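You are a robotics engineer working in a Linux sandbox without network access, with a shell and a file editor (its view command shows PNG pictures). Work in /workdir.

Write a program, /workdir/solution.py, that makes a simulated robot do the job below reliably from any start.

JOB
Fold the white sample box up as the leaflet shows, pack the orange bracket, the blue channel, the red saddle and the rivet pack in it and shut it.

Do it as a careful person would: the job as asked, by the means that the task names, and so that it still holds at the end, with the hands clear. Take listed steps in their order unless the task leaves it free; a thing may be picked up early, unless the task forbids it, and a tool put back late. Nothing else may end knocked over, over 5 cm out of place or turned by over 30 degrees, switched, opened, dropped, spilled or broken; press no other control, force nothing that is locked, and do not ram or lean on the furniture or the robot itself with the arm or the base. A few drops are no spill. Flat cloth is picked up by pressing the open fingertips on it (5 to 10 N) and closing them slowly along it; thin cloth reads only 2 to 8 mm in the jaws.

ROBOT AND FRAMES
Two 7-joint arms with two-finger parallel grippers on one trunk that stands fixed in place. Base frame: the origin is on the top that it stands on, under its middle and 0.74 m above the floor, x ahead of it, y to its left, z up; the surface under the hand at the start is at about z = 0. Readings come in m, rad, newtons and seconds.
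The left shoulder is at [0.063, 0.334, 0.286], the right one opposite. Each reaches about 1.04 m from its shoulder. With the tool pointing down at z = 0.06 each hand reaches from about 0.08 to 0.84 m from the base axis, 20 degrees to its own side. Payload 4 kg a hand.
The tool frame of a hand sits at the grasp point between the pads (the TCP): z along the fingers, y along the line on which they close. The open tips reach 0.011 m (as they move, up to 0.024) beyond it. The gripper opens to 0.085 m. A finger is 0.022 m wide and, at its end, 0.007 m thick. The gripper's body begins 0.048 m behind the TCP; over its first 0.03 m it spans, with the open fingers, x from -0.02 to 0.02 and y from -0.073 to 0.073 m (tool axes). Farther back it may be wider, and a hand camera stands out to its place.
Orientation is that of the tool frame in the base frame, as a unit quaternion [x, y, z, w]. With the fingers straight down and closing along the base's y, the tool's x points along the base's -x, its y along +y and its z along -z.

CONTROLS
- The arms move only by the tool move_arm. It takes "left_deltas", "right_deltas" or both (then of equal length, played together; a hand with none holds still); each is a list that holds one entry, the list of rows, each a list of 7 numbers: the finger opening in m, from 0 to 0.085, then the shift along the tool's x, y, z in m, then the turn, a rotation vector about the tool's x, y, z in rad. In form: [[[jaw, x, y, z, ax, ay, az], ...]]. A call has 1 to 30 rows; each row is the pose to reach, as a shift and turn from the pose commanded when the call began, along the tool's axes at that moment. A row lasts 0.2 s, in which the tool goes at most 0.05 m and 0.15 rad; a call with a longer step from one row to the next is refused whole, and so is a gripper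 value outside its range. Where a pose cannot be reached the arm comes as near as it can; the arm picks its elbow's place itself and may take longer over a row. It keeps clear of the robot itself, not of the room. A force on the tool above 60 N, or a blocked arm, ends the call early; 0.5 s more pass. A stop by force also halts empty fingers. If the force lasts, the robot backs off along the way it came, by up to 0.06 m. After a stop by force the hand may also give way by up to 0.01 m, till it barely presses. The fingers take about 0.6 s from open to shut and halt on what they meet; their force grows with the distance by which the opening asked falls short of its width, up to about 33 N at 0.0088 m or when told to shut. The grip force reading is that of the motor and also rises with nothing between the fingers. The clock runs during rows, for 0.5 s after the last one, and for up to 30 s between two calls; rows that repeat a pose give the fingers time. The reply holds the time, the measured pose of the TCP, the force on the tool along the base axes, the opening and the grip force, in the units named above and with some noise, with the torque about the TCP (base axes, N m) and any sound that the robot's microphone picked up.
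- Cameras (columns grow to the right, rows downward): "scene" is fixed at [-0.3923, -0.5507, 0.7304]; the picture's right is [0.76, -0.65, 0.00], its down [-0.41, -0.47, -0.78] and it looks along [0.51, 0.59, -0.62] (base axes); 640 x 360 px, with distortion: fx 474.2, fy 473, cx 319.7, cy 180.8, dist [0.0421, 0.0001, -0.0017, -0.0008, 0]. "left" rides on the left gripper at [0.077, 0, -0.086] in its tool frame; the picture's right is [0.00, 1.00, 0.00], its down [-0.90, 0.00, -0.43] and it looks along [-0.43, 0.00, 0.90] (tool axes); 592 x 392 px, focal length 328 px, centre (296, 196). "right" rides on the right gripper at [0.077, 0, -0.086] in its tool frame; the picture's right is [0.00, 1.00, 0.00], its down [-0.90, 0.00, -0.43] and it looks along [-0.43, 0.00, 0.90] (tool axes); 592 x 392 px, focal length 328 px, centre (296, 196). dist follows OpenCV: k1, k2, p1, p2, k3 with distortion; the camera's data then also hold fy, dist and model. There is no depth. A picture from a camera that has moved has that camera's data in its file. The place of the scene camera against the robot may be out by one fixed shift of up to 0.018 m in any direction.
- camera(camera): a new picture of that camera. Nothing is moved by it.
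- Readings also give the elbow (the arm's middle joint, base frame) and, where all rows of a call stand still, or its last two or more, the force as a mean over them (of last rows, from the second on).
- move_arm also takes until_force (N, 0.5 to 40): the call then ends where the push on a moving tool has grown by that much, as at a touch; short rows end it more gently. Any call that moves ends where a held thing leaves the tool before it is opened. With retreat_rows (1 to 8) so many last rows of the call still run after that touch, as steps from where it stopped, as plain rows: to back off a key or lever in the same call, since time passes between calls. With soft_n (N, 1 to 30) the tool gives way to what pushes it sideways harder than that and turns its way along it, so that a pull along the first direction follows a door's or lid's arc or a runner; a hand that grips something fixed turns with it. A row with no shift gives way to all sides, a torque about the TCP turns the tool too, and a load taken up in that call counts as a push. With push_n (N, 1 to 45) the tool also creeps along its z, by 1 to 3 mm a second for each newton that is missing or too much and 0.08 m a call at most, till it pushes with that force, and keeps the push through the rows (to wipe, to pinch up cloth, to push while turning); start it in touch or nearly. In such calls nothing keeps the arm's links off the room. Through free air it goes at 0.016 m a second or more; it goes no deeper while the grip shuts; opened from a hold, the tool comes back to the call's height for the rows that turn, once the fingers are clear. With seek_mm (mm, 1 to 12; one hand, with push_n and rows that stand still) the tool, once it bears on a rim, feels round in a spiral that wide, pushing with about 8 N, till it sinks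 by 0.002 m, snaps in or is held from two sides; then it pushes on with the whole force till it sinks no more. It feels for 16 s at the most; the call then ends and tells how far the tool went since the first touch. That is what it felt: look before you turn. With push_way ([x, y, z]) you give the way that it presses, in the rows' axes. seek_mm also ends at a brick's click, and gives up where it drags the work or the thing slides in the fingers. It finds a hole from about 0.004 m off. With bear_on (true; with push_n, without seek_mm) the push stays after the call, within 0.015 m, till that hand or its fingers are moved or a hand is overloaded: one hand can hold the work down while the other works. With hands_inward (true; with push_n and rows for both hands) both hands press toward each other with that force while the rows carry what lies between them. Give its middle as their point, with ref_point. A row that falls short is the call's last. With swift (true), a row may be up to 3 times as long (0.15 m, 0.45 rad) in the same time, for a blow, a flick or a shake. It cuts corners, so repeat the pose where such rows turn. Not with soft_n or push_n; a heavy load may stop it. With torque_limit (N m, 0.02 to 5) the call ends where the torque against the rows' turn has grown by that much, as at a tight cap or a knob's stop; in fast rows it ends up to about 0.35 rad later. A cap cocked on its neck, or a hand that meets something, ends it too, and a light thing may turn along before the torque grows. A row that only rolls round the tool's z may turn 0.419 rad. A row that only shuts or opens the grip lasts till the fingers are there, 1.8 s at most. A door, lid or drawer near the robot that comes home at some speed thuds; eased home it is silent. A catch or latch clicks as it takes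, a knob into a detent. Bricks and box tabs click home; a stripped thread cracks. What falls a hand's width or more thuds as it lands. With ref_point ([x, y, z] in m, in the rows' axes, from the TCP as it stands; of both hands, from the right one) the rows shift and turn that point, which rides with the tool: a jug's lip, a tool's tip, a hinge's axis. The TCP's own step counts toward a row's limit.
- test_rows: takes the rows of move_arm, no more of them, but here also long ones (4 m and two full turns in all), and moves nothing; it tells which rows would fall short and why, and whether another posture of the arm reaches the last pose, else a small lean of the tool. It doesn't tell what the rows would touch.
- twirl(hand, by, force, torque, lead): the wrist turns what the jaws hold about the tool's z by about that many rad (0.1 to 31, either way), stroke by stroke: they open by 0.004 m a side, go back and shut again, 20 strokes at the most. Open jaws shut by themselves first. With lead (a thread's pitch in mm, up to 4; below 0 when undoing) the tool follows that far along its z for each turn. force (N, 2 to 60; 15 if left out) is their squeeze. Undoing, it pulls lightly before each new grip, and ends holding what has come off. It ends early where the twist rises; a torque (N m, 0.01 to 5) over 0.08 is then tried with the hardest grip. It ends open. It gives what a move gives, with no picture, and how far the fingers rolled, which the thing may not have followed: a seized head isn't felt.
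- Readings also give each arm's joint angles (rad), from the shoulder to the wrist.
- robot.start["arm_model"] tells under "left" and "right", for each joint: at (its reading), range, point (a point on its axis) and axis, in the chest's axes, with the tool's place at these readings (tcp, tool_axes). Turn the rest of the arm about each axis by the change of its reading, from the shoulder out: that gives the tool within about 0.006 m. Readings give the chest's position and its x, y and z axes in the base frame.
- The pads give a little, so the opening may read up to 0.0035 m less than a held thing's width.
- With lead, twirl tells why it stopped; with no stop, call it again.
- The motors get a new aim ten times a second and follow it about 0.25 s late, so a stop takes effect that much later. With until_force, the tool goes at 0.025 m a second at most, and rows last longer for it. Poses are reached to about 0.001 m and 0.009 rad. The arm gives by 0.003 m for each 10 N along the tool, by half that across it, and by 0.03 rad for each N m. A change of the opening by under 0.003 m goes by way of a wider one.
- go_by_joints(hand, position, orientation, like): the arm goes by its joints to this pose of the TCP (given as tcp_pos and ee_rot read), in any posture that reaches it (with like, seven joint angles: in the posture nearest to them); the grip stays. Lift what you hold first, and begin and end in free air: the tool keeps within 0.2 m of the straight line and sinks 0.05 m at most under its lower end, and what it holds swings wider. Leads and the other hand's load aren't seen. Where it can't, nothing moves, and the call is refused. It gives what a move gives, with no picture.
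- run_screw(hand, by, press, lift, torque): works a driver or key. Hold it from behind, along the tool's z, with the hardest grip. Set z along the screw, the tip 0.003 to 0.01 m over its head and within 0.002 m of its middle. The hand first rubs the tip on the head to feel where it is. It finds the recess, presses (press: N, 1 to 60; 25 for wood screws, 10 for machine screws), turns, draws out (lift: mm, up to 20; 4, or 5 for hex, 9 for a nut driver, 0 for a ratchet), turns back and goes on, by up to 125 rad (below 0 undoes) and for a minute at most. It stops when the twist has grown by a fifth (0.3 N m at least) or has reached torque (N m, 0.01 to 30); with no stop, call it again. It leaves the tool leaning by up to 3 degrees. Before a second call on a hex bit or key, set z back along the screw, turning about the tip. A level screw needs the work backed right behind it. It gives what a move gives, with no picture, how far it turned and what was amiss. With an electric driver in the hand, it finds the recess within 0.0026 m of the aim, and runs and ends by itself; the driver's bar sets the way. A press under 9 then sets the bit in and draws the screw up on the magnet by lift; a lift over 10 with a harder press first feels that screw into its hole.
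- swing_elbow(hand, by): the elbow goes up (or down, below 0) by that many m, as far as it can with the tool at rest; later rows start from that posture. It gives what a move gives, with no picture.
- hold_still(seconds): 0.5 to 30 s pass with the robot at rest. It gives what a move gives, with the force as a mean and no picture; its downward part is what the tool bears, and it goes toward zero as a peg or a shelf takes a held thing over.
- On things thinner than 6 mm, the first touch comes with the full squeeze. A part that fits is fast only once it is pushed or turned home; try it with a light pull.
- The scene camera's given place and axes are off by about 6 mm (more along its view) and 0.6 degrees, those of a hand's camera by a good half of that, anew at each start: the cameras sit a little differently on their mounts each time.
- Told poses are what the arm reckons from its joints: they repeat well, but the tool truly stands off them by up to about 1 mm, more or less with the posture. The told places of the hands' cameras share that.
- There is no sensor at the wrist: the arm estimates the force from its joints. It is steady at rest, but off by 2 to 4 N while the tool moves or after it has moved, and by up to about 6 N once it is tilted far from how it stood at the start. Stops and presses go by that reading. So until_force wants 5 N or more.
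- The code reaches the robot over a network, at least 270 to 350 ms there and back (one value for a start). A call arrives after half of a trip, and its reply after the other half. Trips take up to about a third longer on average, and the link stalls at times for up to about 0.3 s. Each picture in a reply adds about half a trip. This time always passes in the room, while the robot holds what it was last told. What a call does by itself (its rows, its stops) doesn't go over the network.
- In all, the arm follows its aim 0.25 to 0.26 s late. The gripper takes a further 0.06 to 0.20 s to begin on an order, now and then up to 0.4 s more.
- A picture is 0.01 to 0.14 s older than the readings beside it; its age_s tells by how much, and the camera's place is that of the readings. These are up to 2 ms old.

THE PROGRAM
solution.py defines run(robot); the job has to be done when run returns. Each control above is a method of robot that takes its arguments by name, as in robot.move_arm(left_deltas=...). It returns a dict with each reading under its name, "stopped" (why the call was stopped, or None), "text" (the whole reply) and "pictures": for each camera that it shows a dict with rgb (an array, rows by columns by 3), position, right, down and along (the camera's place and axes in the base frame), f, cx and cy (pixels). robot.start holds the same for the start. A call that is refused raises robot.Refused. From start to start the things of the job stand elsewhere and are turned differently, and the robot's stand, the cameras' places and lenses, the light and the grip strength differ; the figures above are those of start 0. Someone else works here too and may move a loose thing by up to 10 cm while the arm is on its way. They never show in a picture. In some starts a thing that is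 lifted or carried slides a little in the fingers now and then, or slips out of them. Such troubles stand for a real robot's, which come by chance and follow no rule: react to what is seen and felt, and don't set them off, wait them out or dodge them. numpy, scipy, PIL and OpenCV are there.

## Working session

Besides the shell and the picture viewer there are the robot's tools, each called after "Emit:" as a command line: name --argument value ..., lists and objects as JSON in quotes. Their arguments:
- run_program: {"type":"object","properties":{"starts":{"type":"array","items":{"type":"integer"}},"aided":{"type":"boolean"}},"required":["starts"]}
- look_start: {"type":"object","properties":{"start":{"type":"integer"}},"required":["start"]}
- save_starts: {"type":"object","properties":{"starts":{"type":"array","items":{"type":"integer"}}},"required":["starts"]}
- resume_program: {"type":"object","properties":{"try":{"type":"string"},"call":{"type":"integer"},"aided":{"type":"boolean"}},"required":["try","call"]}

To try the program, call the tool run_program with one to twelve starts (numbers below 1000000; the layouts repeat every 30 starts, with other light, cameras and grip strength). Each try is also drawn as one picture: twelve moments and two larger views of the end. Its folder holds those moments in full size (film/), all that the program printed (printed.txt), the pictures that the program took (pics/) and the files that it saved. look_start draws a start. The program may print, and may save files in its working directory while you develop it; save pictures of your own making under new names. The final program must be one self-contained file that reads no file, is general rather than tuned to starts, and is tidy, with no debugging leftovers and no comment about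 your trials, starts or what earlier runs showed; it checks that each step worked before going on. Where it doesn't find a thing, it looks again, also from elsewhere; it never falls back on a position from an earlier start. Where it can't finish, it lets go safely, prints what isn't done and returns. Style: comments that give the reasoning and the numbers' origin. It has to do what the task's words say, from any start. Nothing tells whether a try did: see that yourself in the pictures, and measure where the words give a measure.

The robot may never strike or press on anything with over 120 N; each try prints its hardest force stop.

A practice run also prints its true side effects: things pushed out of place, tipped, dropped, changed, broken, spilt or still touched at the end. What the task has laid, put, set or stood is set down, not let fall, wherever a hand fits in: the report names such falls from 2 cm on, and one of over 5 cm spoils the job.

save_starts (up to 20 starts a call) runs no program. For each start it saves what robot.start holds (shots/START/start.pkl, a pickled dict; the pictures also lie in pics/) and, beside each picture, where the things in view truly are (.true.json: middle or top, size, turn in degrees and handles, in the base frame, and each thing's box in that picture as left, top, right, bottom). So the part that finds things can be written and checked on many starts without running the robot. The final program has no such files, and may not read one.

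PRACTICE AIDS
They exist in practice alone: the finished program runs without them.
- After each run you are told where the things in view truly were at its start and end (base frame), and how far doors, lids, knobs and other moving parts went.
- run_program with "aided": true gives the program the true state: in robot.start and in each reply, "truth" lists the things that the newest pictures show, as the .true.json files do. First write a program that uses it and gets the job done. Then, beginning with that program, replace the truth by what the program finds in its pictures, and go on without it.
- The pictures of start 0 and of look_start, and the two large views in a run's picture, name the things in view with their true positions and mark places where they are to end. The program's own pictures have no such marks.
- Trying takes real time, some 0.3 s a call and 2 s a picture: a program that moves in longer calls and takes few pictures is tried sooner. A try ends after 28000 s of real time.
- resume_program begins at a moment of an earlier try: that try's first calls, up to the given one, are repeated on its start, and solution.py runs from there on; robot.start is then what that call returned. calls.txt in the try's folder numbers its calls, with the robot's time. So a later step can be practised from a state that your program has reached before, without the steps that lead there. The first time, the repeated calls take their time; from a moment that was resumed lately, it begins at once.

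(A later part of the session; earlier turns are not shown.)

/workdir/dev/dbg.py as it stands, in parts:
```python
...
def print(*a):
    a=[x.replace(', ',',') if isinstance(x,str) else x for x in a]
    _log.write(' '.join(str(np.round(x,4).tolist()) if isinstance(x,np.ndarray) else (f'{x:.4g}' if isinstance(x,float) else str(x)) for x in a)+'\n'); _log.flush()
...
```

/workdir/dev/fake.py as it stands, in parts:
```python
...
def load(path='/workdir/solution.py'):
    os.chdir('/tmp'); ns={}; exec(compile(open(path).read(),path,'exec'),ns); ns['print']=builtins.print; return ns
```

```bash
cd /workdir && cat dev/dbg.py; cat v/pics.py; cat dev/resume.py; ls runs/078_start42; grep -n "" runs/078_start42/log.txt | sed -n '/FRONT/,$p' | cut -c1-220 | head -50
```

```text
# ---- dev only
import json,pickle,time as _time
_log=open('log.txt','w'); _log2=open('log2.txt','w')
def print(*a):
    a=[x.replace(', ',',') if isinstance(x,str) else x for x in a]
    _log.write(' '.join(str(np.round(x,4).tolist()) if isinstance(x,np.ndarray) else (f'{x:.4g}' if isinstance(x,float) else str(x)) for x in a)+'\n'); _log.flush()
SH={'left side':'LS','right side':'RS','left front ear':'LF','right front ear':'RF','left back ear':'LB','right back ear':'RB','front wall':'FW','wall top':'WT','inner wall':'IW','back wall':'BW','lid':'LID','lid flap':'FL','left lid wing':'LW','right lid wing':'RW'}
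TRUTH={}
class Spy:
    def __init__(s,r): s.r=r; s.start=r.start; s.Refused=r.Refused; s.n=0; s.pics=[]; s.calls=[]; s.last=None; s.lastmove=0
    def __getattr__(s,name):
        def f(**kw):
            s.n+=1
            try: r=getattr(s.r,name)(**kw)
            except s.Refused as why:
                s.calls.append((s.n+BASE[0],name,kw,{**(s.last or {}),'text':'REFUSED '+str(why)})); print(f'   [{s.n+BASE[0]} {name}] REFUSED',str(why)[:60]); raise
            if name!='camera': s.calls.append((s.n+BASE[0],name,kw,{k:v for k,v in r.items() if k not in('pictures','truth')}))
            if name=='camera':
                s.pics.append((s.n,kw['camera'],r['pictures'][kw['camera']],r.get('truth'),getattr(s,'last',None)))
                if s.n==s.lastmove+1: TRUTH.clear()
                for t in r.get('truth') or []: TRUTH[t['name']]=t
            elif name!='test_rows':
                s.lastmove=s.n
                s.last={k:v for k,v in r.items() if k not in('pictures','text','truth')}
                ex=[l for l in r['text'].split('\n') if not l.startswith(('left_','right_','chest','time','stops so far')) and 'joints allow' not in l]
                if name=='go_by_joints':
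                    d=np.abs(np.array(kw['like'])-r[kw['hand']+'_joint angles']).max()
                    if d>0.3: print('   POSTURE',kw['hand'],np.round(kw['like'],2),r[kw['hand']+'_joint angles'])
                if ex: print(f'   [{s.n+BASE[0]} {name}]',' / '.join(ex)[:400])
            return r
        return f
def state(robot,tag='',cams=('scene',)):
    T={}
    for cam in cams:
        r=robot.camera(camera=cam); T.update({t['name']:t for t in r['truth']})
    b=T.get('white sample box',{})
    print(f'#{robot.n}',tag,'|',','.join(str(round(x*1000)) for x in b.get('centre',[])),b.get('yaw'),b.get('tilt'),' '.join(f"{v}={T['white sample box '+k]['now']:.0f}" for k,v in SH.items() if 'white sample box '+k in T and abs(T['white sample box '+k]['now'])>0.9))
    return T
def rep(g,tag,hands=HANDS):
    print('  ',tag,*[f"{h[0]} e={((g.tool(h)-g.aim[h])[:3,3]*1000).round(1).tolist()} F={g.force(h).tolist()} w={g.width(h)}" for h in hands])
def run(robot):
    robot=Spy(robot)
    if 'arm_model' not in robot.start: robot.start['arm_model']=ARM_MODEL
    for t in robot.start.get('truth') or []: TRUTH[t['name']]=t
    try: test(robot)
    except Exception:
        import traceback; print(''.join(l for l in traceback.format_exc().splitlines(True) if l.strip(' ~^\n') and not l.startswith('    '))[-500:])
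    finally: pickle.dump(robot.pics,open('pics.pkl','wb')); pickle.dump(robot.calls,open('calls.pkl','wb'))
ARM_MODEL={'left': {'at': [0.62308, 0.49323, -0.02653, 1.39015, 0.01326, 1.25873, 2.49111], 'range': [[-3.05433, 3.05433], [-2.19911, 2.19911], [-3.05433, 3.05433], [0.03491, 2.53073], [-3.05433, 3.05433], [-2.04204, 2.04204], [-3.05433, 3.05433]], 'point': [[0.06, 0.33, -0.1283], [0.0631, 0.3344, 0.0], [0.1477, 0.2814, 0.1853], [0.2248, 0.2182, 0.3707], [0.3788, 0.093, 0.3068], [0.4589, 0.0318, 0.2742], [0.4587, 0.0317, 0.1068]], 'axis': [[0.0, 0.0, -1.0], [0.5836, 0.812, 0.0], [0.3844, -0.2763, 0.8808], [0.6024, 0.7981, -0.0126], [0.7572, -0.5764, -0.3072], [0.6057, 0.7957, 0.0001], [-0.0001, 0.0003, -1.0]], 'slides': [False, False, False, False, False, False, False], 'tcp': [0.4587, 0.0317, -0.0353], 'tool_axes': [[-1.0, 0.0002, 0.0001], [0.0002, 1.0, 0.0003], [-0.0001, 0.0003, -1.0]]}, 'right': {'at': [-0.88244, 0.7477, -1.61111, 1.72892, 0.75136, 1.48248, 2.31588], 'range': [[-3.05433, 3.05433], [-2.19911, 2.19911], [-3.05433, 3.05433], [0.03491, 2.53073], [-3.05433, 3.05433], [-2.04204, 2.04204], [-3.05433, 3.05433]], 'point': [[0.06, -0.33, -0.1283], [0.0558, -0.3334, 0.0], [0.1418, -0.4479, 0.1543], [0.2295, -0.555, 0.3129], [0.3671, -0.3989, 0.2988], [0.4386, -0.3213, 0.2894], [0.4385, -0.3213, 0.1219]], 'axis': [[0.0, 0.0, 1.0], [0.7723, 0.6353, 0.0], [-0.432, 0.5251, -0.7332], [-0.4965, 0.5402, 0.6794], [-0.6754, -0.7321, 0.0885], [-0.735, 0.6781, -0.0007], [-0.0003, 0.0007, 1.0]], 'slides': [False, False, False, False, False, False, False], 'tcp': [0.4385, -0.3214, -0.0201], 'tool_axes': [[-1.0, 0.0, -0.0003], [0.0, 1.0, -0.0007], [0.0003, -0.0007, -1.0]]}}
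PIVOTS={'':('centre',0,0),' back wall':('pivot',59,0),' front wall':('pivot',-59,0),' left side':('pivot',0,96.5),' right side':('pivot',0,-96.5)}
def true_box(T):
    A=[];B=[]
    for k,(f,u,v) in PIVOTS.items():
        if 'white sample box'+k in T: A.append([u/1000,v/1000]); B.append(T['white sample box'+k][f][:2])
    A=np.array(A);B=np.array(B); a,b=A-A.mean(0),B-B.mean(0)
    t=np.degrees(np.arctan2((a[:,0]*b[:,1]-a[:,1]*b[:,0]).sum(),(a*b).sum())) if len(A)>2 else T['white sample box']['yaw']+90
    F=on_table(0,0,t); F[:2,3]=B.mean(0)-F[:2,:2]@A.mean(0); return F
def xyh(F): return ','.join(f'{v:.0f}' for v in (F[0,3]*1000,F[1,3]*1000,heading(F)))
AB={n:SH[n.replace('flap','lid flap').replace(' wing',' lid wing')] for n in PANELS if n!='base' and 'tab' not in n}
TN={n:'white sample box '+n.replace('flap','lid flap').replace(' wing',' lid wing') for n in AB}
SHARES={}; _fit=fit_box
def fit_box(*a,**k):
    r=_fit(*a,**k); SHARES[r[0].frame.tobytes()]=r[1]; return r
def box_error(box):
    A=[];Q=[]
    for n in ('back wall','front wall','left side','right side'):
        if TN[n] in TRUTH and 'pivot' in TRUTH[TN[n]]: A.append(apply(box.places['base'],PANELS[n].crease[:3,3]+UP*HALF*MM)); Q.append(TRUTH[TN[n]]['pivot'])
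    if len(A)<2: return ''
    A=np.array(A)[:,:2];Q=np.array(Q)[:,:2]; a,b=Q-Q.mean(0),A-A.mean(0); e=(A-Q).mean(0)@box.frame[:2,:2]*1000
    return f"e{e[0]:+.1f}{e[1]:+.1f}{np.degrees(np.arctan2((a[:,0]*b[:,1]-a[:,1]*b[:,0]).sum(),(a*b).sum())):+.1f}"
_dij=dijkstra
def dijkstra(*a,**k):
    r=_dij(*a,**k)
    if r[0][0]>28: print(f'   TRAVEL cost {r[0][0]:.0f}')
    return r
STATES={}; SHOWN={}
def watch(B,robot):
    def tag(): return f"#{robot.n+BASE[0]} t{B.rig.now['time']:.0f}"
    def hook(obj,name,after):
        f=getattr(obj,name)
        def g(*a,**k):
            r=f(*a,**k); after(r,*a); return r
        setattr(obj,name,g)
    def save():
        STATES[robot.n+BASE[0]]=dict(split=B.box.split,frame=B.box.frame,angles=dict(B.box.angles),station=B.station,home=B.home,parts=dict(B.parts),mounts=dict(B.rig.mounts),aim=dict(B.rig.aim),jaw=dict(B.rig.jaw),call=robot.lastmove+BASE[0])
        pickle.dump((STATES,B.ground.__dict__),open('states.pkl','wb'))
    def boxlog(r,*a):
        out=[]
        for n,s in AB.items():
            v=(round(B.box.angles[n]),round(TRUTH.get(TN[n],{}).get('now',SHOWN.get(n,(0,0))[1])))
            if max(abs(np.subtract(v,SHOWN.get(n,(0,0)))))>1: out.append(f'{s}={v[0]}/{v[1]}'); SHOWN[n]=v
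        print(tag(),'box' if r is not False else 'BOX SOUGHT',xyh(B.box.frame),f's{SHARES.get(B.box.frame.tobytes(),0):.2f}'+(f" tilt{B.box.angles['base']:.0f}" if abs(B.box.angles['base'])>1 else ''),box_error(B.box),*out); save()
    def partlog(r,name,*a):
        F=B.parts[name]; t=TRUTH.get(name)
        print(tag(),name[:3] if r else name[:3]+' SOUGHT',xyh(F),f"e{((F[:2,3]-t['centre'][:2])*1000).round().astype(int).tolist()} {wrap(heading(F)-t['yaw']-90*('red' in name),360 if 'or' in name else 180):.0f} {'TILT %d'%t['tilt'] if t['tilt'] else ''}" if t else ''); save()
    hook(B,'see_box',boxlog); hook(B,'survey',boxlog); hook(B,'see_part',partlog); B.boxlog=boxlog
    hook(B.rig,'press',lambda r,h,t,n:abs(B.rig.force(h)[2]-n*2650)>6 and print('   press',h[0],n,B.rig.force(h)))
    hook(B,'holds',lambda r,h,w:r or print('   holds',r,w,B.rig.width(h)))
    def probe(t):
        T={}
        for c in HANDS: T.update({x['name']:x for x in robot.camera(camera=c).get('truth') or []})
        R=B.box.frame[:3,:3]; c=T.get('white sample box')
        print(f'  ({robot.lastmove+BASE[0]})',t,*[f"{AB[n]}={T[TN[n]]['now']:.0f}" for n in PROBE if TN[n] in T],c and (apply(np.linalg.inv(B.box.frame),c['centre'])*1000).round(),*[f"{h[0]} e{((B.rig.tool(h)-B.rig.aim[h])[:3,3]@R*1000).round(1).tolist()} F{(B.rig.force(h)@R).round().astype(int).tolist()}" for h in HANDS])
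    B.probe=probe
    def strokelog(r,h,crease,stroke):
        R=(B.box.frame@crease)[:3,:3]
        _log2.write(f"{tag()} {h[0]} n{len(stroke)} e{((B.rig.tool(h)-B.rig.aim[h])[:3,3]@R*1000).round(1).tolist()} F{(B.rig.force(h)@R).round(1).tolist()} other F{(B.rig.force(other(h))@R).round(1).tolist()} split{(B.box.split@R*1000*SIDE[h]).round(1)[:2]}\n"); _log2.flush()
    hook(B,'stroke',strokelog)
    _p=B.rig.travel
    def travel(goals,floor):
        p=next((p for p in PLANS[::-1] if p.goals is goals),None)
        if p and p.ease<0.6: print(f'   plan {p.hand[0]} ease {p.ease:.2f} w{p.work} h{p.help}')
        _p(goals,floor)
    B.rig.travel=travel
    for n in ('plan_one','plan_two'): hook(B.rig,n,lambda r,*a:PLANS.append(r))
PROBE=['back wall','lid','flap','left wing','right wing']; PLANS=[]; BASE=[0]
import sys; sys.path.insert(0,'/workdir/dev')
from off import *
P={x[0]:x for x in pickle.load(open(f'/workdir/runs/{sys.argv[1]}/pics.pkl','rb'))}; ims=[]
ns=list(map(int,sys.argv[2:])) or list(P)
for n in ns:
    x=P[n]; im=cv2.resize(np.ascontiguousarray(x[2]['rgb'][:,:,::-1]),(592,392)); im=np.uint8(255*(im/255)**0.7); cv2.putText(im,f'{n} {x[1]}',(5,25),0,.8,(0,255,255),2); ims.append(im)
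sheet(ims,int(os.environ.get('N',2)),float(os.environ.get('K',1)))
# usage: resume.py RUN CALLNO(log #) -> writes dev/state.py with the Bench state; prints the call to resume from
import sys,pickle,zlib,base64,numpy as np
S,G=pickle.load(open(f'/workdir/runs/{sys.argv[1]}/states.pkl','rb')); s=S[int(sys.argv[2])]
G={k:(v if k in('balls','ends') else np.uint8((np.minimum(v,.255)*1000).round())) for k,v in G.items()}
open('/workdir/dev/state.py','w').write(f'''
import zlib,base64
def restore(B):
    s,G=pickle.loads(zlib.decompress(base64.b64decode("{base64.b64encode(zlib.compress(pickle.dumps((s,G)))).decode()}")))
    B.box=Box(s['frame']).folded(s['angles']); B.parts=s['parts']; B.station=s.get('station',TRAY_PLACE); B.home=s.get('home',TRAY_PLACE); B.rig.mounts.update(s['mounts']); B.rig.aim=s['aim']; B.rig.jaw=s['jaw']
    B.ground=Ground.__new__(Ground); B.ground.__dict__.update({{k:v if k in('balls','ends') else v/1000 for k,v in G.items()}}); B.rig.room=B.ground.balls; BASE[0]=s['call']; B.rig.walls[:,1]=np.add(G.get('ends',(-.5,.5)),(-.135,.135))
''')
print('resume call',s['call'])
calls.pkl
calls.txt
film
film.png
log.txt
log2.txt
pics
pics.pkl
printed.txt
solution.py
states.pkl
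32:FRONT
33:#171 t487 box 249,-18,177 s0.97 e-0.7+0.4+0.4
34:#185 t533 box 246,-18,177 s0.95 e-0.2+0.5+0.3 IW=-5/-1
35:#189 t555 box 246,-18,177 s0.98 e-0.4+0.5+0.3
36:#203 t601 box 245,-18,177 s0.96 e-0.4+0.6+0.1
37:#207 t623 box 245,-18,177 s0.96 e-0.2+0.5+0.2
38:#221 t670 box 243,-18,177 s0.96 e-0.5+0.5-0.0
39:#225 t692 box 243,-18,177 s0.98 e-0.5+0.4+0.1
40:#239 t738 box 240,-18,177 s0.96 e-0.2+0.4+0.2
41:#243 t760 box 240,-18,177 s0.97 e-0.4+0.3+0.3
42:#257 t806 box 239,-18,177 s0.95 e-0.5+0.2+0.1
43:Trouble: the front wall does not stay up
44:#269 t828 box 239,-18,177 s0.92 e-0.7+0.5+0.0 IW=-3/-1
45:#273 t850 box 238,-18,177 s0.99 e-0.1+0.2+0.2
46:#287 t896 box 236,-17,177 s0.95 e-0.7+0.3+0.0 IW=-6/-1
47:#291 t917 box 236,-17,177 s0.98 e-0.4+0.2+0.1
48:#305 t964 box 234,-17,177 s0.95 e-0.3+0.5+0.0
49:#309 t985 box 234,-17,177 s0.97 e-0.3+0.4+0.1
50:#323 t1032 box 233,-17,177 s0.95 e-0.7+0.4-0.0
51:#327 t1053 box 233,-17,177 s0.97 e-0.5+0.4+0.1
52:#341 t1099 box 231,-17,177 s0.94 e-0.3+0.5+0.1
53:#345 t1120 box 231,-17,177 s0.96 e-0.1+0.5+0.1
54:#359 t1166 box 230,-17,177 s0.95 e-0.7+0.6+0.2
55:Trouble: the front wall does not stay up
56:#371 t1190 box 230,-17,177 s0.92 e-0.9+0.7+0.2 IW=-4/-1
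57:#375 t1213 box 229,-16,177 s0.98 e-0.4+0.4+0.3
58:#389 t1259 box 228,-16,177 s0.95 e-0.9+0.5+0.1 IW=-6/-1
59:#393 t1275 box 228,-17,177 s0.91 e-1.0+1.1+0.2
60:#408 t1318 box 226,-17,177 s0.94 e-0.5+0.6+0.2 IW=-4/-1
61:#412 t1334 box 227,-17,177 s0.93 e-0.6+0.7+0.2
62:#427 t1377 box 224,-16,177 s0.94 e-0.6+0.9+0.2
63:#431 t1394 box 225,-17,177 s0.95 e-0.9+1.0+0.2
64:#446 t1437 box 222,-16,177 s0.94 e-0.4+0.6+0.0
65:#451 t1455 box 222,-17,177 s0.95 e-0.4+0.8+0.0
66:#466 t1499 box 222,-17,177 s0.94 e-0.6+0.7-0.1
67:Trouble: the front wall does not stay up
68:FAILED
```

```bash
cd /workdir && head -31 runs/078_start42/log.txt | cut -c1-160; echo; sed -n '/^#17/,$p' runs/078_start42/log2.txt | head -24; echo 51; sed -n '/FRONT/,/ROLL/p' runs/078_start51/log.txt | cut -c1-150; ls runs/078_start42/film; cat dev/lay.py
```

```text
SURVEY
#26 t99 blu 101,-131,-166 e[-1,-2] -2 
#26 t99 ora 194,-173,-133 e[1,1] 0 
#26 t99 riv 27,-238,-48 e[-1,-4] 5 
#26 t99 red 207,343,-5 e[-1,-1] 1 
#26 t99 box 161,87,-158 s0.96 e-0.6+0.5-0.1
#30 t116 blu 102,-129,-164 e[0,0] -0 
#39 t135 blu 212,-284,13 e[0,0] 0 
#44 t150 ora 193,-174,-132 e[0,0] 1 
#53 t170 ora 181,-378,-64 e[0,1] -1 
#59 t187 box 162,88,-158 s1.00 e-1.6+0.1+0.0
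#64 t198 box 212,19,-180 s0.98 e-1.6-0.2+0.1 WT=0/-2 IW=0/-2
#69 t210 box 212,20,-180 s0.97 e-1.7-0.4+0.2
#74 t218 box 207,5,179 s0.98 e-1.9-0.7+0.3
SIDES
#78 t227 box 206,4,179 s0.99 e-1.3+0.4-0.0
#88 t255 box 207,8,178 s0.98 e-1.1+0.7-0.0 LS=83/83 LB=-17/-18 LF=-17/-18
#92 t266 box 207,9,179 s0.93 e-0.4-0.7-0.0
#102 t295 box 207,6,179 s0.94 e-0.1-0.4-0.3 RS=82/83 RB=-18/-18 RF=-18/-18
EARS
   plan r ease 0.43 w26 h51
#106 t303 box 207,5,179 s0.93 e-0.1+0.4+0.1
#115 t328 box 208,6,179 s0.92 e-0.5+0.1+0.2 LB=90/89
#119 t336 box 208,6,179 s0.93 e-0.8+0.1+0.1
#128 t362 box 210,9,179 s0.96 e-0.8+0.6-0.1 LF=85/84
#131 t367 box 210,9,179 s0.96 e-1.1+0.6-0.1
#139 t380 box 229,-4,-180 s0.94 e-1.2+0.5+0.1
#144 t391 box 229,-4,-180 s0.95 e-0.9+0.2+0.1
#153 t417 box 251,-18,177 s0.91 e-0.6+0.0+0.1 RS=74/75 RB=88/87
#157 t434 box 251,-17,177 s0.93 e-1.2-0.1+0.2
#166 t459 box 249,-18,177 s0.97 e-1.2+0.3+0.2 RS=83/84 RF=89/89

#174 t495 r n5 e[5.3, 0.0, 0.6] F[8.5, -0.1, -1.4] other F[0.2, 3.4, 26.7] split[ 0.9 -0.4]
#175 t502 r n23 e[0.0, 0.2, -0.8] F[-0.2, 0.6, -0.9] other F[-0.7, 3.7, 26.7] split[ 0.9 -0.4]
#177 t512 r n23 e[0.2, -0.3, -0.6] F[-0.2, -0.3, -1.0] other F[-0.6, 3.3, 27.4] split[ 0.9 -0.4]
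#192 t564 r n5 e[6.0, 0.2, 1.2] F[9.6, 0.0, -0.7] other F[-2.8, 3.2, 27.1] split[ 0.6 -0.3]
#193 t570 r n23 e[0.5, 0.2, -0.6] F[-0.4, 0.8, 0.6] other F[-2.9, 2.6, 27.2] split[ 0.6 -0.3]
#195 t580 r n23 e[-0.2, -0.5, -0.3] F[-0.9, -0.8, -1.6] other F[-2.1, 2.1, 27.3] split[ 0.6 -0.3]
#210 t632 r n5 e[5.4, -0.2, 0.9] F[7.1, -1.6, 0.1] other F[-1.0, 3.4, 27.6] split[ 0.5 -0.4]
#211 t639 r n23 e[0.6, -0.2, 0.2] F[0.2, 1.1, -1.6] other F[-2.3, 2.6, 27.5] split[ 0.5 -0.4]
#213 t649 r n23 e[0.2, 0.6, 0.1] F[-0.9, -0.1, -0.7] other F[-2.5, 1.9, 27.1] split[ 0.5 -0.4]
#228 t701 r n5 e[6.5, -0.5, 1.6] F[11.7, -0.1, -1.3] other F[0.7, 3.3, 27.5] split[ 0.5 -0.4]
#229 t707 r n22 e[-0.2, 0.1, -0.2] F[-0.8, -1.0, -1.1] other F[-0.8, 3.5, 27.6] split[ 0.5 -0.4]
#231 t717 r n23 e[0.2, -0.2, 0.1] F[0.1, 0.5, -0.6] other F[-0.8, 3.1, 27.8] split[ 0.5 -0.4]
#246 t769 r n5 e[5.2, -0.1, 0.9] F[6.6, -1.8, -1.4] other F[-1.2, 4.5, 27.2] split[ 0.8 -0.3]
#247 t775 r n23 e[0.3, -0.2, -0.1] F[-0.7, -0.7, -0.4] other F[-1.6, 3.9, 27.2] split[ 0.8 -0.3]
#249 t786 r n23 e[0.5, -0.1, 0.4] F[-1.1, 0.0, -1.4] other F[-1.5, 3.2, 26.6] split[ 0.8 -0.3]
#276 t859 r n5 e[5.4, 0.1, 0.9] F[7.4, -1.4, 0.4] other F[-0.8, 5.7, 27.0] split[ 0.9 -0.3]
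#277 t865 r n23 e[0.1, 0.2, -0.3] F[0.1, 0.1, -0.3] other F[-1.8, 4.3, 27.1] split[ 0.9 -0.3]
#279 t875 r n23 e[0.2, -0.5, -0.4] F[-1.3, -1.8, -1.8] other F[-1.4, 3.2, 26.8] split[ 0.9 -0.3]
#294 t926 r n5 e[6.1, 0.3, 1.3] F[8.7, -0.4, -1.1] other F[-0.8, 3.5, 27.2] split[ 0.8 -0.4]
#295 t932 r n23 e[0.1, 0.5, 0.1] F[1.1, 1.0, -1.6] other F[-2.0, 3.7, 26.4] split[ 0.8 -0.4]
#297 t943 r n23 e[0.2, -0.5, -0.2] F[0.8, -0.8, -2.3] other F[-1.6, 3.3, 26.8] split[ 0.8 -0.4]
#312 t994 r n5 e[5.0, 0.0, 1.2] F[7.9, -0.8, -0.7] other F[-2.7, 3.8, 26.4] split[ 0.7 -0.4]
#313 t1000 r n23 e[0.6, 0.1, -0.1] F[-0.4, -0.9, -0.8] other F[-2.7, 3.3, 26.0] split[ 0.7 -0.4]
#315 t1011 r n23 e[0.5, -0.6, -0.1] F[0.1, 0.5, -0.2] other F[-3.1, 2.7, 26.5] split[ 0.7 -0.4]
51
FRONT
#172 t500 box 212,4,179 s0.97 e+0.1+0.5+0.2
#186 t540 box 211,5,179 s0.95 e+0.4+0.4-0.2 IW=-3/-1
#190 t555 box 211,5,179 s0.95 e+0.1+0.6-0.3
#204 t595 box 209,6,179 s0.97 e+0.2+0.5-0.2
#208 t612 box 209,6,179 s0.94 e+0.1+0.1-0.2
#222 t655 box 208,5,179 s0.96 e+0.5+0.3+0.0
#226 t672 box 209,5,179 s0.96 e+0.0+0.3-0.0
#240 t714 box 209,3,179 s0.96 e+0.2+0.1+0.1 IW=-5/-1
#244 t728 box 209,3,179 s0.96 e+0.3+0.1-0.0
#258 t768 box 207,4,179 s0.96 e+0.3+0.3-0.1
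Trouble: the front wall does not stay up
#270 t790 box 207,4,179 s0.97 e+0.1+0.2-0.1 IW=-3/-1
#274 t806 box 207,4,179 s0.96 e+0.2+0.2-0.0
#288 t848 box 207,3,179 s0.96 e+0.3-0.0-0.1
#292 t862 box 207,2,179 s0.95 e-0.0+0.1-0.0
#306 t902 box 205,3,179 s0.96 e+0.3+0.2+0.1
#310 t919 box 205,4,179 s0.94 e+0.4-0.1+0.2
#324 t961 box 205,1,179 s0.96 e+0.2+0.3+0.1
#328 t976 box 205,1,179 s0.94 e+0.2+0.7+0.2
#342 t1015 box 203,2,179 s0.96 e+0.4+0.3-0.0
#346 t1033 box 204,2,179 s0.95 e+0.1+0.0-0.1
#360 t1076 box 203,2,179 s0.95 e+0.2-0.0+0.1 FW=2/1
Trouble: the front wall does not stay up
#372 t1099 box 203,1,179 s0.97 e+0.2+0.4+0.1
#376 t1116 box 203,2,179 s0.95 e-0.1-0.2-0.1
#390 t1159 box 203,-0,179 s0.96 e+0.3-0.3+0.0
#394 t1174 box 203,-1,179 s0.95 e+0.1+0.1+0.2
#408 t1214 box 201,0,179 s0.92 e+0.6+0.4+0.1 FW=46/46 IW=0/1
ROLL
00_0s.png
01_65s.png
02_114s.png
03_166s.png
04_246s.png
05_356s.png
06_495s.png
07_686s.png
08_964s.png
09_1135s.png
10_1343s.png
11_1515s.png
import json,glob,numpy as np,cv2
def truth(n):
    T={}
    for f in glob.glob(f'/workdir/shots/{n}/pics/*.true.json'):
        d=json.load(open(f))
        for t in (d if isinstance(d,list) else d.get('things',d)): T[t['name']]=t
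    return T
if __name__=='__main__':
    BP=json.load(open('dev/boxposes.json'))
    W,H=260,170; im=np.full((H*6,W*5,3),255,np.uint8)
    half=[(-145,90),(-105,97),(-106,133),(106,133),(106,97),(110,97),(142,122),(200,122),(206,86),(237,77)]
    out=np.array(half+[(u,-v) for u,v in half[::-1]])/1000
    for n in range(30):
        T=truth(n); ox,oy=(n%5)*W,(n//5)*H
        P=lambda p:(int(ox+W/2-p[1]*200),int(oy+115-p[0]*200))
        def poly(pts,c,yaw,col,fill=False):
            a=np.radians(yaw); R=np.array([[np.cos(a),-np.sin(a)],[np.sin(a),np.cos(a)]])
            q=np.array([P(R@p+c[:2]) for p in np.array(pts)])
            cv2.fillPoly(im,[q],col) if fill else cv2.polylines(im,[q],True,col)
        b=BP[str(n)] if isinstance(BP,dict) else BP[n]
        poly(out,np.array(b[:2]),np.degrees(b[2]),(0,0,0))
        for k,col in {'orange bracket':(0,140,255),'blue channel':(255,0,0),'red saddle':(0,0,220),'rivet pack':(0,200,200)}.items():
            if k in T:
                s=np.array(T[k]['size'][:2])/2; poly([s*[1,1],s*[1,-1],s*[-1,-1],s*[-1,1]],np.array(T[k]['centre']),T[k]['yaw'],col,True)
        if 'leaflet' in T: poly([(-.21,-.105),(.21,-.105),(.21,.105),(-.21,.105)],np.array(T['leaflet']['centre']),T['leaflet']['yaw'],(0,160,0))
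        for y in(-.33,0,.33): cv2.circle(im,P((0.06*(y!=0),y)),9,(128,128,128),-1)
        cv2.rectangle(im,(ox,oy),(ox+W,oy+H),(200,200,200)); cv2.putText(im,str(n),(ox+3,oy+15),0,.5,(0,0,0))
        print(n,[k for k in T if not k.startswith('white') and k not in('orange bracket','blue channel','red saddle','rivet pack','leaflet')],end=' ')
    cv2.imwrite('v/lay.png',im)
```

```bash
cd /workdir && python3 - <<'E'
import pickle
P=pickle.load(open('runs/078_start42/pics.pkl','rb'))
print([(x[0],x[1][0]) for x in P][:70])
E
python3 v/pics.py 078_start42 170 171 184 185
```

```text
[(4, 'l'), (5, 'r'), (8, 'l'), (9, 'r'), (11, 'l'), (13, 'l'), (15, 'l'), (17, 'l'), (20, 'r'), (22, 'r'), (24, 'r'), (26, 'r'), (30, 'l'), (39, 'l'), (44, 'l'), (53, 'l'), (58, 'l'), (59, 'r'), (63, 'l'), (64, 'r'), (68, 'l'), (69, 'r'), (73, 'l'), (74, 'r'), (77, 'l'), (78, 'r'), (87, 'l'), (88, 'r'), (91, 'l'), (92, 'r'), (101, 'l'), (102, 'r'), (105, 'l'), (106, 'r'), (114, 'l'), (115, 'r'), (118, 'l'), (119, 'r'), (127, 'l'), (128, 'r'), (130, 'l'), (131, 'r'), (138, 'l'), (139, 'r'), (143, 'l'), (144, 'r'), (152, 'l'), (153, 'r'), (156, 'l'), (157, 'r'), (165, 'l'), (166, 'r'), (170, 'l'), (171, 'r'), (180, 'l'), (181, 'r'), (184, 'l'), (185, 'r'), (188, 'l'), (189, 'r'), (198, 'l'), (199, 'r'), (202, 'l'), (203, 'r'), (206, 'l'), (207, 'r'), (216, 'l'), (217, 'r'), (220, 'l'), (221, 'r')]
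```

View /workdir/v/a.png

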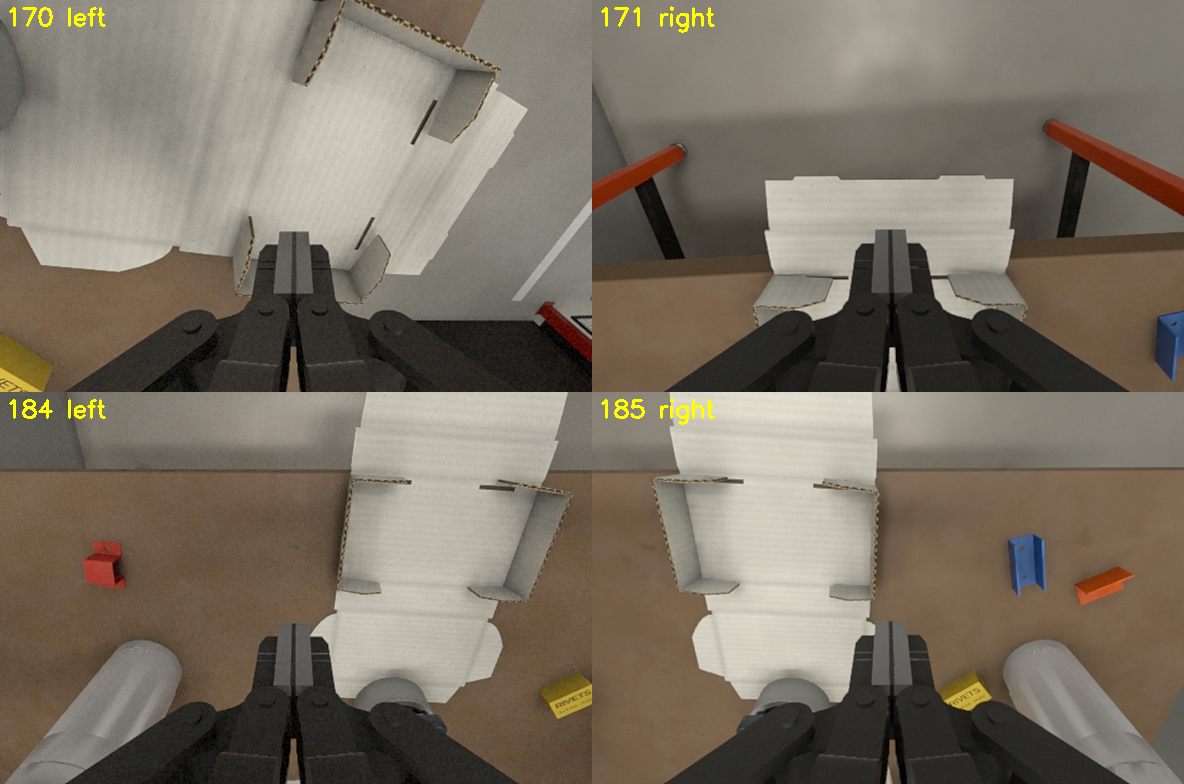

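```bash
cd /workdir && sed -n '/^ROLL/,/^PACK/p' runs/078_start51/log.txt | cut -c1-150; echo; echo 45; cut -c1-210 runs/078_start45/log.txt
```

```text
ROLL
#411 t1223 box 201,0,179 s0.95 e+0.4+0.5+0.2
#419 t1238 box 211,56,180 s0.96 e+0.2+0.5-0.1
#424 t1250 box 211,57,-180 s0.88 e+0.4-0.5+0.0
#438 t1290 box 210,57,180 s0.96 e+0.4+0.1-0.2 FW=40/40 WT=4/6 IW=37/35
   plan l ease 0.22 w0 h7
#442 t1311 box 210,57,180 s0.94 e+0.2+0.3-0.2
   plan r ease 0.44 w0 hNone
   [453 move_arm] heard: click,click
#460 t1356 box 211,58,180 s0.95 e-1.2-0.7-0.3 FW=90/89 WT=90/85 IW=90/94 LS=90/89 RS=90/89 LB=84/88 LF=90/90 RB=83/84 RF=90/90
BACK
#465 t1373 box 210,59,180 s0.87 e+0.1-0.8-0.2
#474 t1392 box 210,-61,90 s0.89 e-0.7+0.4+0.3
#479 t1409 box 209,-60,90 s0.92 e+0.1+1.4+0.3
#488 t1437 box 208,-61,89 s0.90 tilt45 e-0.8+0.9-0.2 BW=45/0
WINGS
#492 t1455 box 208,-61,89 s0.87 tilt45 e-0.1+1.3-0.3
#502 t1484 box 209,-61,89 s0.89 tilt45 e-0.4+0.6-0.1 BW=46/44 LW=90/90
#506 t1492 box 209,-61,89 s0.96 tilt44 e-0.9+0.1-0.1
#516 t1522 box 209,-60,89 s0.93 tilt44 e-0.6+0.4+0.0 RW=91/90
#521 t1540 box 209,-59,90 s0.93 tilt44 e+0.8+0.3+0.4
   press r 0.0135 [-2.5, -4.0, 27.9]
#531 t1568 box 213,-62,91 s0.90 tilt44 e+1.4+0.2+0.4 FL=46/50
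#534 t1577 box 213,-62,91 s0.88 tilt45 e+1.2+0.5+0.1
#538 t1584 box 213,-65,91 s0.84 e-2.4+0.4+0.0
PACK

45
SURVEY
#30 t123 blu 200,241,101 e[-2,-2] 1 
#30 t123 ora 415,139,69 e[0,0] -2 
#30 t123 riv 209,148,-156 e[-2,1] -0 
#30 t123 red 176,-368,-103 e[0,0] 0 
#30 t123 box 101,-171,-113 s0.95 e+0.2-0.2-0.1
#33 t142 red 175,-368,-104 e[-1,0] -1 
#42 t160 red 212,-380,-101 e[-2,0] 2 
#48 t180 riv 211,147,-155 e[0,0] 1 
#57 t198 riv 276,196,23 e[0,0] -0 
#63 t217 box 101,-171,-113 s0.91 e+0.1-0.2-0.2
#68 t229 box 126,-104,-144 s0.94 e+0.2-0.2+0.1
#72 t242 box 126,-104,-144 s0.98 e+0.4+0.2+0.3
#77 t253 box 140,-57,-169 s1.00 e+0.3+0.0-0.1
#81 t262 box 140,-57,-169 s0.97 e+0.1-0.0-0.0
#86 t271 box 150,-44,-177 s0.98 e+0.4+0.3-0.2
SIDES
#91 t288 blu 201,244,-79 e[-1,1] 1 
#100 t306 blu 244,324,-79 e[0,1] 0 
#105 t318 riv 276,196,22 e[0,0] -1 
#114 t338 riv 371,261,-158 e[-1,1] -2 
   plan r ease 0.58 w101 h99
#121 t364 box 149,-45,-177 s0.99 e+0.8+1.2-0.0
#126 t376 box 149,41,-178 s1.00 e+0.8+1.1+0.2
#131 t391 box 150,42,-178 s0.96 e+0.1+0.2-0.0
#136 t402 box 188,120,179 s0.98 e+0.0+0.3+0.3
#140 t416 box 187,120,179 s0.99 e+0.6+0.4+0.2
#150 t446 box 191,122,179 s0.99 e+0.8-0.0+0.3 LS=82/83 LB=-18/-19 LF=-19/-19
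#153 t458 box 191,121,179 s0.97 e+0.9+0.1+0.2
#161 t472 box 152,36,-155 s0.97 e+0.5-0.5-0.1
   plan r ease 0.45 w2 h18
#166 t485 box 152,37,-155 s0.93 e-0.1-1.0+0.0
#176 t513 box 153,35,-155 s0.94 e+0.1-0.5+0.1
   plan r ease 0.43 w2 h18
#180 t518 box 153,35,-155 s0.92 e+0.0-0.6+0.2
#190 t546 box 155,34,-155 s0.94 e+0.0-0.6+0.1 RS=4/4
   plan r ease 0.42 w2 h18
#194 t550 box 156,34,-155 s0.93 e-0.1-0.6+0.1
#204 t578 box 159,31,-155 s0.92 e-0.0+0.1-0.1 RS=80/81 RB=-8/-8 RF=-9/-8
EARS
#209 t597 box 158,30,-155 s0.94 e+0.4+0.2-0.0
#217 t611 box 213,76,-155 s0.94 e+0.9-0.4-0.1
#222 t624 box 212,76,-155 s0.98 e+0.8-0.6-0.0
#231 t650 box 215,78,-155 s0.97 e+0.6-0.0+0.2 LB=76/85
#235 t656 box 216,78,-155 s0.98 e+0.3-0.1+0.1
#244 t682 box 217,80,-155 s0.96 e+0.6-0.3+0.1 LB=91/89
#247 t689 box 217,80,-155 s0.95 e+0.9-0.2-0.0
#255 t704 box 151,75,180 s0.96 e+0.7+0.3+0.0
#260 t714 box 151,75,180 s0.96 e+0.0+0.1+0.1
#269 t739 box 151,75,180 s0.98 e+0.3+0.4-0.1 LF=85/86
#272 t746 box 150,75,180 s0.98 e+1.0+0.5-0.1
#280 t762 box 233,77,-155 s0.96 e+0.2-0.1-0.1
#286 t787 box 233,77,-155 s0.97 e-0.2-0.1-0.3
#295 t812 box 234,77,-155 s0.95 e-0.2-0.1-0.2 RB=84/85
#300 t833 box 233,77,-155 s0.85 e+1.3-0.0-0.2
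#308 t848 box 211,114,-180 s0.90 e+0.8+0.7-0.1
#313 t863 box 211,115,-180 s0.95 e+0.8-0.0-0.1
#322 t888 box 210,114,-180 s0.98 e+0.4-0.3+0.1 RS=82/82 RF=88/88
FRONT
#326 t899 box 210,114,-180 s0.97 e+0.2-0.4+0.2
#340 t940 box 208,114,179 s0.94 e+0.7+0.2-0.1 FW=2/3 IW=-3/-1
#344 t956 box 209,115,179 s0.97 e+0.4-0.2-0.0
#358 t997 box 206,115,179 s0.91 e+0.7+0.3-0.1 FW=36/45 WT=2/1 IW=19/1
ROLL
#362 t1010 box 206,114,179 s0.90 e+1.5+1.1-0.1
#370 t1023 box 191,55,180 s0.90 e+0.7+0.7+0.1
#376 t1040 box 192,56,180 s0.90 e+0.0+0.2+0.1
#390 t1080 box 190,57,180 s0.93 e+0.7-0.1+0.0 FW=37/41 IW=38/37
#393 t1101 riv 371,259,-155 e[-1,-1] 1 
   [398 move_arm] stopped in row 13 (left hand): the force on the tool changed by as much as was asked; the commanded pose now lies on the row's line,as far along as the tool got
#402 t1119 riv 371,322,21 e[-1,-1] -1 
#406 t1129 ora 415,139,71 e[0,0] 0 
   [411 move_arm] stopped in row 13 (left hand): the force on the tool changed by as much as was asked; the commanded pose now lies on the row's line,as far along as the tool got
#415 t1150 ora 372,419,69 e[-1,0] -0 
#419 t1155 box 189,57,179 s0.93 e+1.2-0.3-0.4
#427 t1170 box 291,136,-180 s0.96 e+0.4-0.1-0.1
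   plan l ease 0.51 w0 h20
#432 t1184 box 289,136,-180 s0.93 e+2.4-0.4-0.2
   press r 0.0105 [-0.6, -4.6, 17.5]
   plan r ease 0.46 w5 hNone
   [456 go_by_joints] REFUSED it found no way there; nothing moved
   [462 go_by_joints] REFUSED it found no way there; nothing moved
Trouble: the box was not found
#497 t1486 BOX SOUGHT 221,-258,114 s0.64  FW=12/41 WT=47/1 IW=114/81 LID=0/27 RS=82/80
Trouble: a part lies in the way of the box
#517 t1595 BOX SOUGHT 221,-259,114 s0.67  IW=107/81
Trouble: a part lies in the way of the box
FAILED
```

```bash
cd /workdir && python3 - <<'E'
import pickle,numpy as np
C=pickle.load(open('runs/078_start45/calls.pkl','rb'))
for n,name,kw,r in C:
    if 425<=n<=466: print(n,name,[k for k in kw if 'delta' in k] or kw.get('hand'),'t',r['time'],'L',np.round(r['left_tcp_pos'],3),r['left_ft_force'],'R',np.round(r['right_tcp_pos'],3),r['right_ft_force'])
P=pickle.load(open('runs/078_start45/pics.pkl','rb'))
print([(x[0],x[1][0]) for x in P if x[0]>415])
for x in P:
    for t in x[3]:
        if t['name']=='leaflet' and x[0]>400: print(x[0],t['centre'],t['yaw'])
        if t['name']=='white sample box' and 425<x[0]<470: print(x[0],'box',t['centre'],t['yaw'],t['tilt'])
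E
python3 v/pics.py 078_start45 431 432 4 5
```

```text
425 move_arm ['right_deltas'] t 1170.5 L [0.364 0.423 0.12 ] [1.2, -0.3, 0.4] R [0.29  0.039 0.15 ] [0.5, 1.3, -2.3]
428 move_arm ['left_deltas', 'right_deltas'] t 1173.3 L [0.364 0.423 0.12 ] [1.2, 0.0, 0.1] R [0.29  0.039 0.15 ] [0.7, 0.8, -2.0]
429 go_by_joints right t 1180.3 L [0.364 0.423 0.12 ] [1.4, -0.5, 0.5] R [0.17  0.071 0.14 ] [3.7, 2.6, -2.4]
430 go_by_joints left t 1183.9 L [0.408 0.136 0.14 ] [0.5, 2.0, -0.6] R [0.171 0.07  0.14 ] [3.4, 2.8, -2.0]
433 move_arm ['right_deltas'] t 1188.5 L [0.409 0.136 0.14 ] [0.5, 1.8, -0.5] R [0.233 0.127 0.027] [-1.0, -3.5, 13.5]
434 move_arm ['right_deltas'] t 1189.6 L [0.409 0.136 0.14 ] [0.3, 1.7, -0.6] R [0.233 0.127 0.027] [-0.6, -4.6, 17.5]
435 move_arm ['left_deltas'] t 1196.5 L [0.313 0.135 0.066] [0.3, 1.9, 7.7] R [0.234 0.128 0.027] [1.1, -3.4, 16.9]
436 move_arm ['left_deltas'] t 1199.5 L [0.319 0.136 0.031] [-4.2, 2.0, 4.1] R [0.237 0.129 0.027] [5.0, -0.6, 14.1]
437 move_arm ['left_deltas'] t 1202.0 L [0.321 0.158 0.026] [-3.3, 1.5, 16.1] R [0.238 0.13  0.027] [6.2, 0.8, 13.1]
438 move_arm ['right_deltas'] t 1204.5 L [0.321 0.158 0.026] [-3.1, 1.7, 16.7] R [0.147 0.054 0.16 ] [3.3, 2.2, -4.0]
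439 go_by_joints right t 1212.5 L [0.321 0.158 0.026] [-3.0, 1.8, 16.5] R [ 0.342 -0.002  0.15 ] [0.7, 1.4, -1.7]
440 move_arm ['right_deltas'] t 1218.5 L [0.321 0.159 0.026] [-2.3, 3.2, 15.9] R [0.35  0.063 0.038] [4.4, 0.6, -0.2]
441 move_arm ['left_deltas'] t 1222.1 L [0.336 0.16  0.065] [0.1, 0.4, 2.6] R [0.346 0.065 0.037] [-0.7, 1.5, -0.6]
442 move_arm ['left_deltas'] t 1224.1 L [0.336 0.16  0.052] [-0.2, 1.2, 1.3] R [0.346 0.065 0.037] [-0.9, 1.4, -0.3]
443 move_arm ['left_deltas'] t 1225.1 L [0.336 0.16  0.048] [-0.7, 1.2, 1.5] R [0.346 0.064 0.037] [-1.1, 1.8, -0.3]
444 move_arm ['left_deltas'] t 1226.2 L [0.336 0.16  0.045] [-0.3, 1.8, 2.4] R [0.346 0.064 0.037] [-1.1, 1.4, -0.2]
445 move_arm ['left_deltas'] t 1227.2 L [0.336 0.16  0.044] [-0.4, 0.9, 2.6] R [0.346 0.064 0.037] [-1.2, 1.4, -0.4]
446 move_arm ['left_deltas'] t 1229.2 L [0.335 0.17  0.14 ] [1.0, 1.5, 0.4] R [0.346 0.064 0.037] [-1.4, 1.4, 0.3]
447 move_arm ['left_deltas'] t 1230.2 L [0.335 0.17  0.14 ] [0.8, 1.7, 0.7] R [0.346 0.064 0.037] [-1.8, 1.4, 0.2]
448 move_arm ['right_deltas'] t 1232.2 L [0.335 0.17  0.14 ] [1.3, 1.4, 0.9] R [0.346 0.003 0.14 ] [-0.2, -0.2, -1.3]
451 move_arm ['left_deltas', 'right_deltas'] t 1239.4 L [0.336 0.17  0.14 ] [1.3, 1.2, 0.5] R [0.346 0.004 0.14 ] [-0.4, -0.4, -1.2]
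452 go_by_joints right t 1247.2 L [0.336 0.17  0.14 ] [1.7, 1.0, 1.0] R [ 0.27  -0.13   0.264] [1.7, 0.8, -2.8]
453 go_by_joints left t 1250.3 L [0.27  0.132 0.264] [3.1, 3.1, 0.6] R [ 0.269 -0.132  0.264] [-0.1, -2.7, -1.9]
456 go_by_joints right t 1250.3 L [0.27  0.132 0.264] [3.1, 3.1, 0.6] R [ 0.269 -0.132  0.264] [-0.1, -2.7, -1.9]
457 go_by_joints right t 1288.0 L [0.27  0.13  0.264] [1.3, 0.4, 1.9] R [ 0.322 -0.147  0.26 ] [-0.2, 1.0, -0.7]
458 go_by_joints right t 1293.8 L [0.27  0.13  0.264] [1.1, 0.7, 1.5] R [ 0.388 -0.15   0.477] [0.9, 0.4, -0.9]
459 go_by_joints left t 1296.6 L [0.389 0.15  0.477] [0.6, 0.3, 1.6] R [ 0.388 -0.15   0.476] [0.8, 0.7, -1.5]
462 go_by_joints right t 1296.6 L [0.389 0.15  0.477] [0.6, 0.3, 1.6] R [ 0.388 -0.15   0.476] [0.8, 0.7, -1.5]
463 go_by_joints right t 1304.6 L [0.389 0.15  0.477] [2.0, 0.2, 2.4] R [ 0.36  -0.154  0.351] [0.2, 1.5, 0.2]
464 go_by_joints right t 1311.6 L [0.389 0.15  0.477] [2.0, -0.3, 2.5] R [ 0.27  -0.15   0.444] [0.0, -3.4, -0.6]
465 go_by_joints left t 1313.8 L [0.27  0.15  0.444] [2.0, 1.0, 0.6] R [ 0.27  -0.15   0.444] [-0.3, -2.6, -1.1]
[(418, 'l'), (419, 'r'), (426, 'l'), (427, 'r'), (431, 'l'), (432, 'r'), (449, 'l'), (450, 'r'), (454, 'l'), (455, 'r'), (460, 'l'), (461, 'r'), (466, 'l'), (467, 'r'), (470, 'l'), (471, 'r'), (474, 'l'), (475, 'r'), (484, 'l'), (485, 'r'), (488, 'l'), (489, 'r'), (492, 'l'), (493, 'r'), (496, 'l'), (497, 'r'), (504, 'l'), (505, 'r'), (508, 'l'), (509, 'r'), (512, 'l'), (513, 'r'), (516, 'l'), (517, 'r')]
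402 [0.471, -0.189, 0.133] -81.0
406 [0.471, -0.189, 0.133] -81.0
415 [0.471, -0.189, 0.133] -81.0
426 box [0.291, 0.135, 0.002] 90.0 0
427 box [0.291, 0.135, 0.002] 90.0 0
431 box [0.291, 0.135, 0.002] 90.0 0
432 box [0.291, 0.135, 0.002] 90.0 0
449 box [0.323, 0.085, 0.058] 69.0 30
450 box [0.323, 0.085, 0.058] 69.0 30
454 box [0.24, -0.062, 0.156] 39.0 67
455 box [0.24, -0.062, 0.156] 39.0 67
460 box [0.406, -0.072, 0.368] 25.0 46
461 box [0.406, -0.072, 0.368] 25.0 46
466 box [0.286, -0.127, 0.323] -45.0 68
467 box [0.286, -0.127, 0.323] -45.0 68
484 [0.491, -0.227, 0.133] -82.0
485 [0.491, -0.227, 0.133] -82.0
488 [0.491, -0.227, 0.133] -82.0
489 [0.491, -0.227, 0.133] -82.0
492 [0.491, -0.227, 0.133] -82.0
493 [0.491, -0.227, 0.133] -82.0
496 [0.491, -0.227, 0.133] -82.0
497 [0.491, -0.227, 0.133] -82.0
504 [0.491, -0.227, 0.133] -82.0
505 [0.491, -0.227, 0.133] -82.0
508 [0.491, -0.227, 0.133] -82.0
509 [0.491, -0.227, 0.133] -82.0
512 [0.491, -0.227, 0.133] -82.0
513 [0.491, -0.227, 0.133] -82.0
516 [0.491, -0.227, 0.133] -82.0
517 [0.491, -0.227, 0.133] -82.0
```

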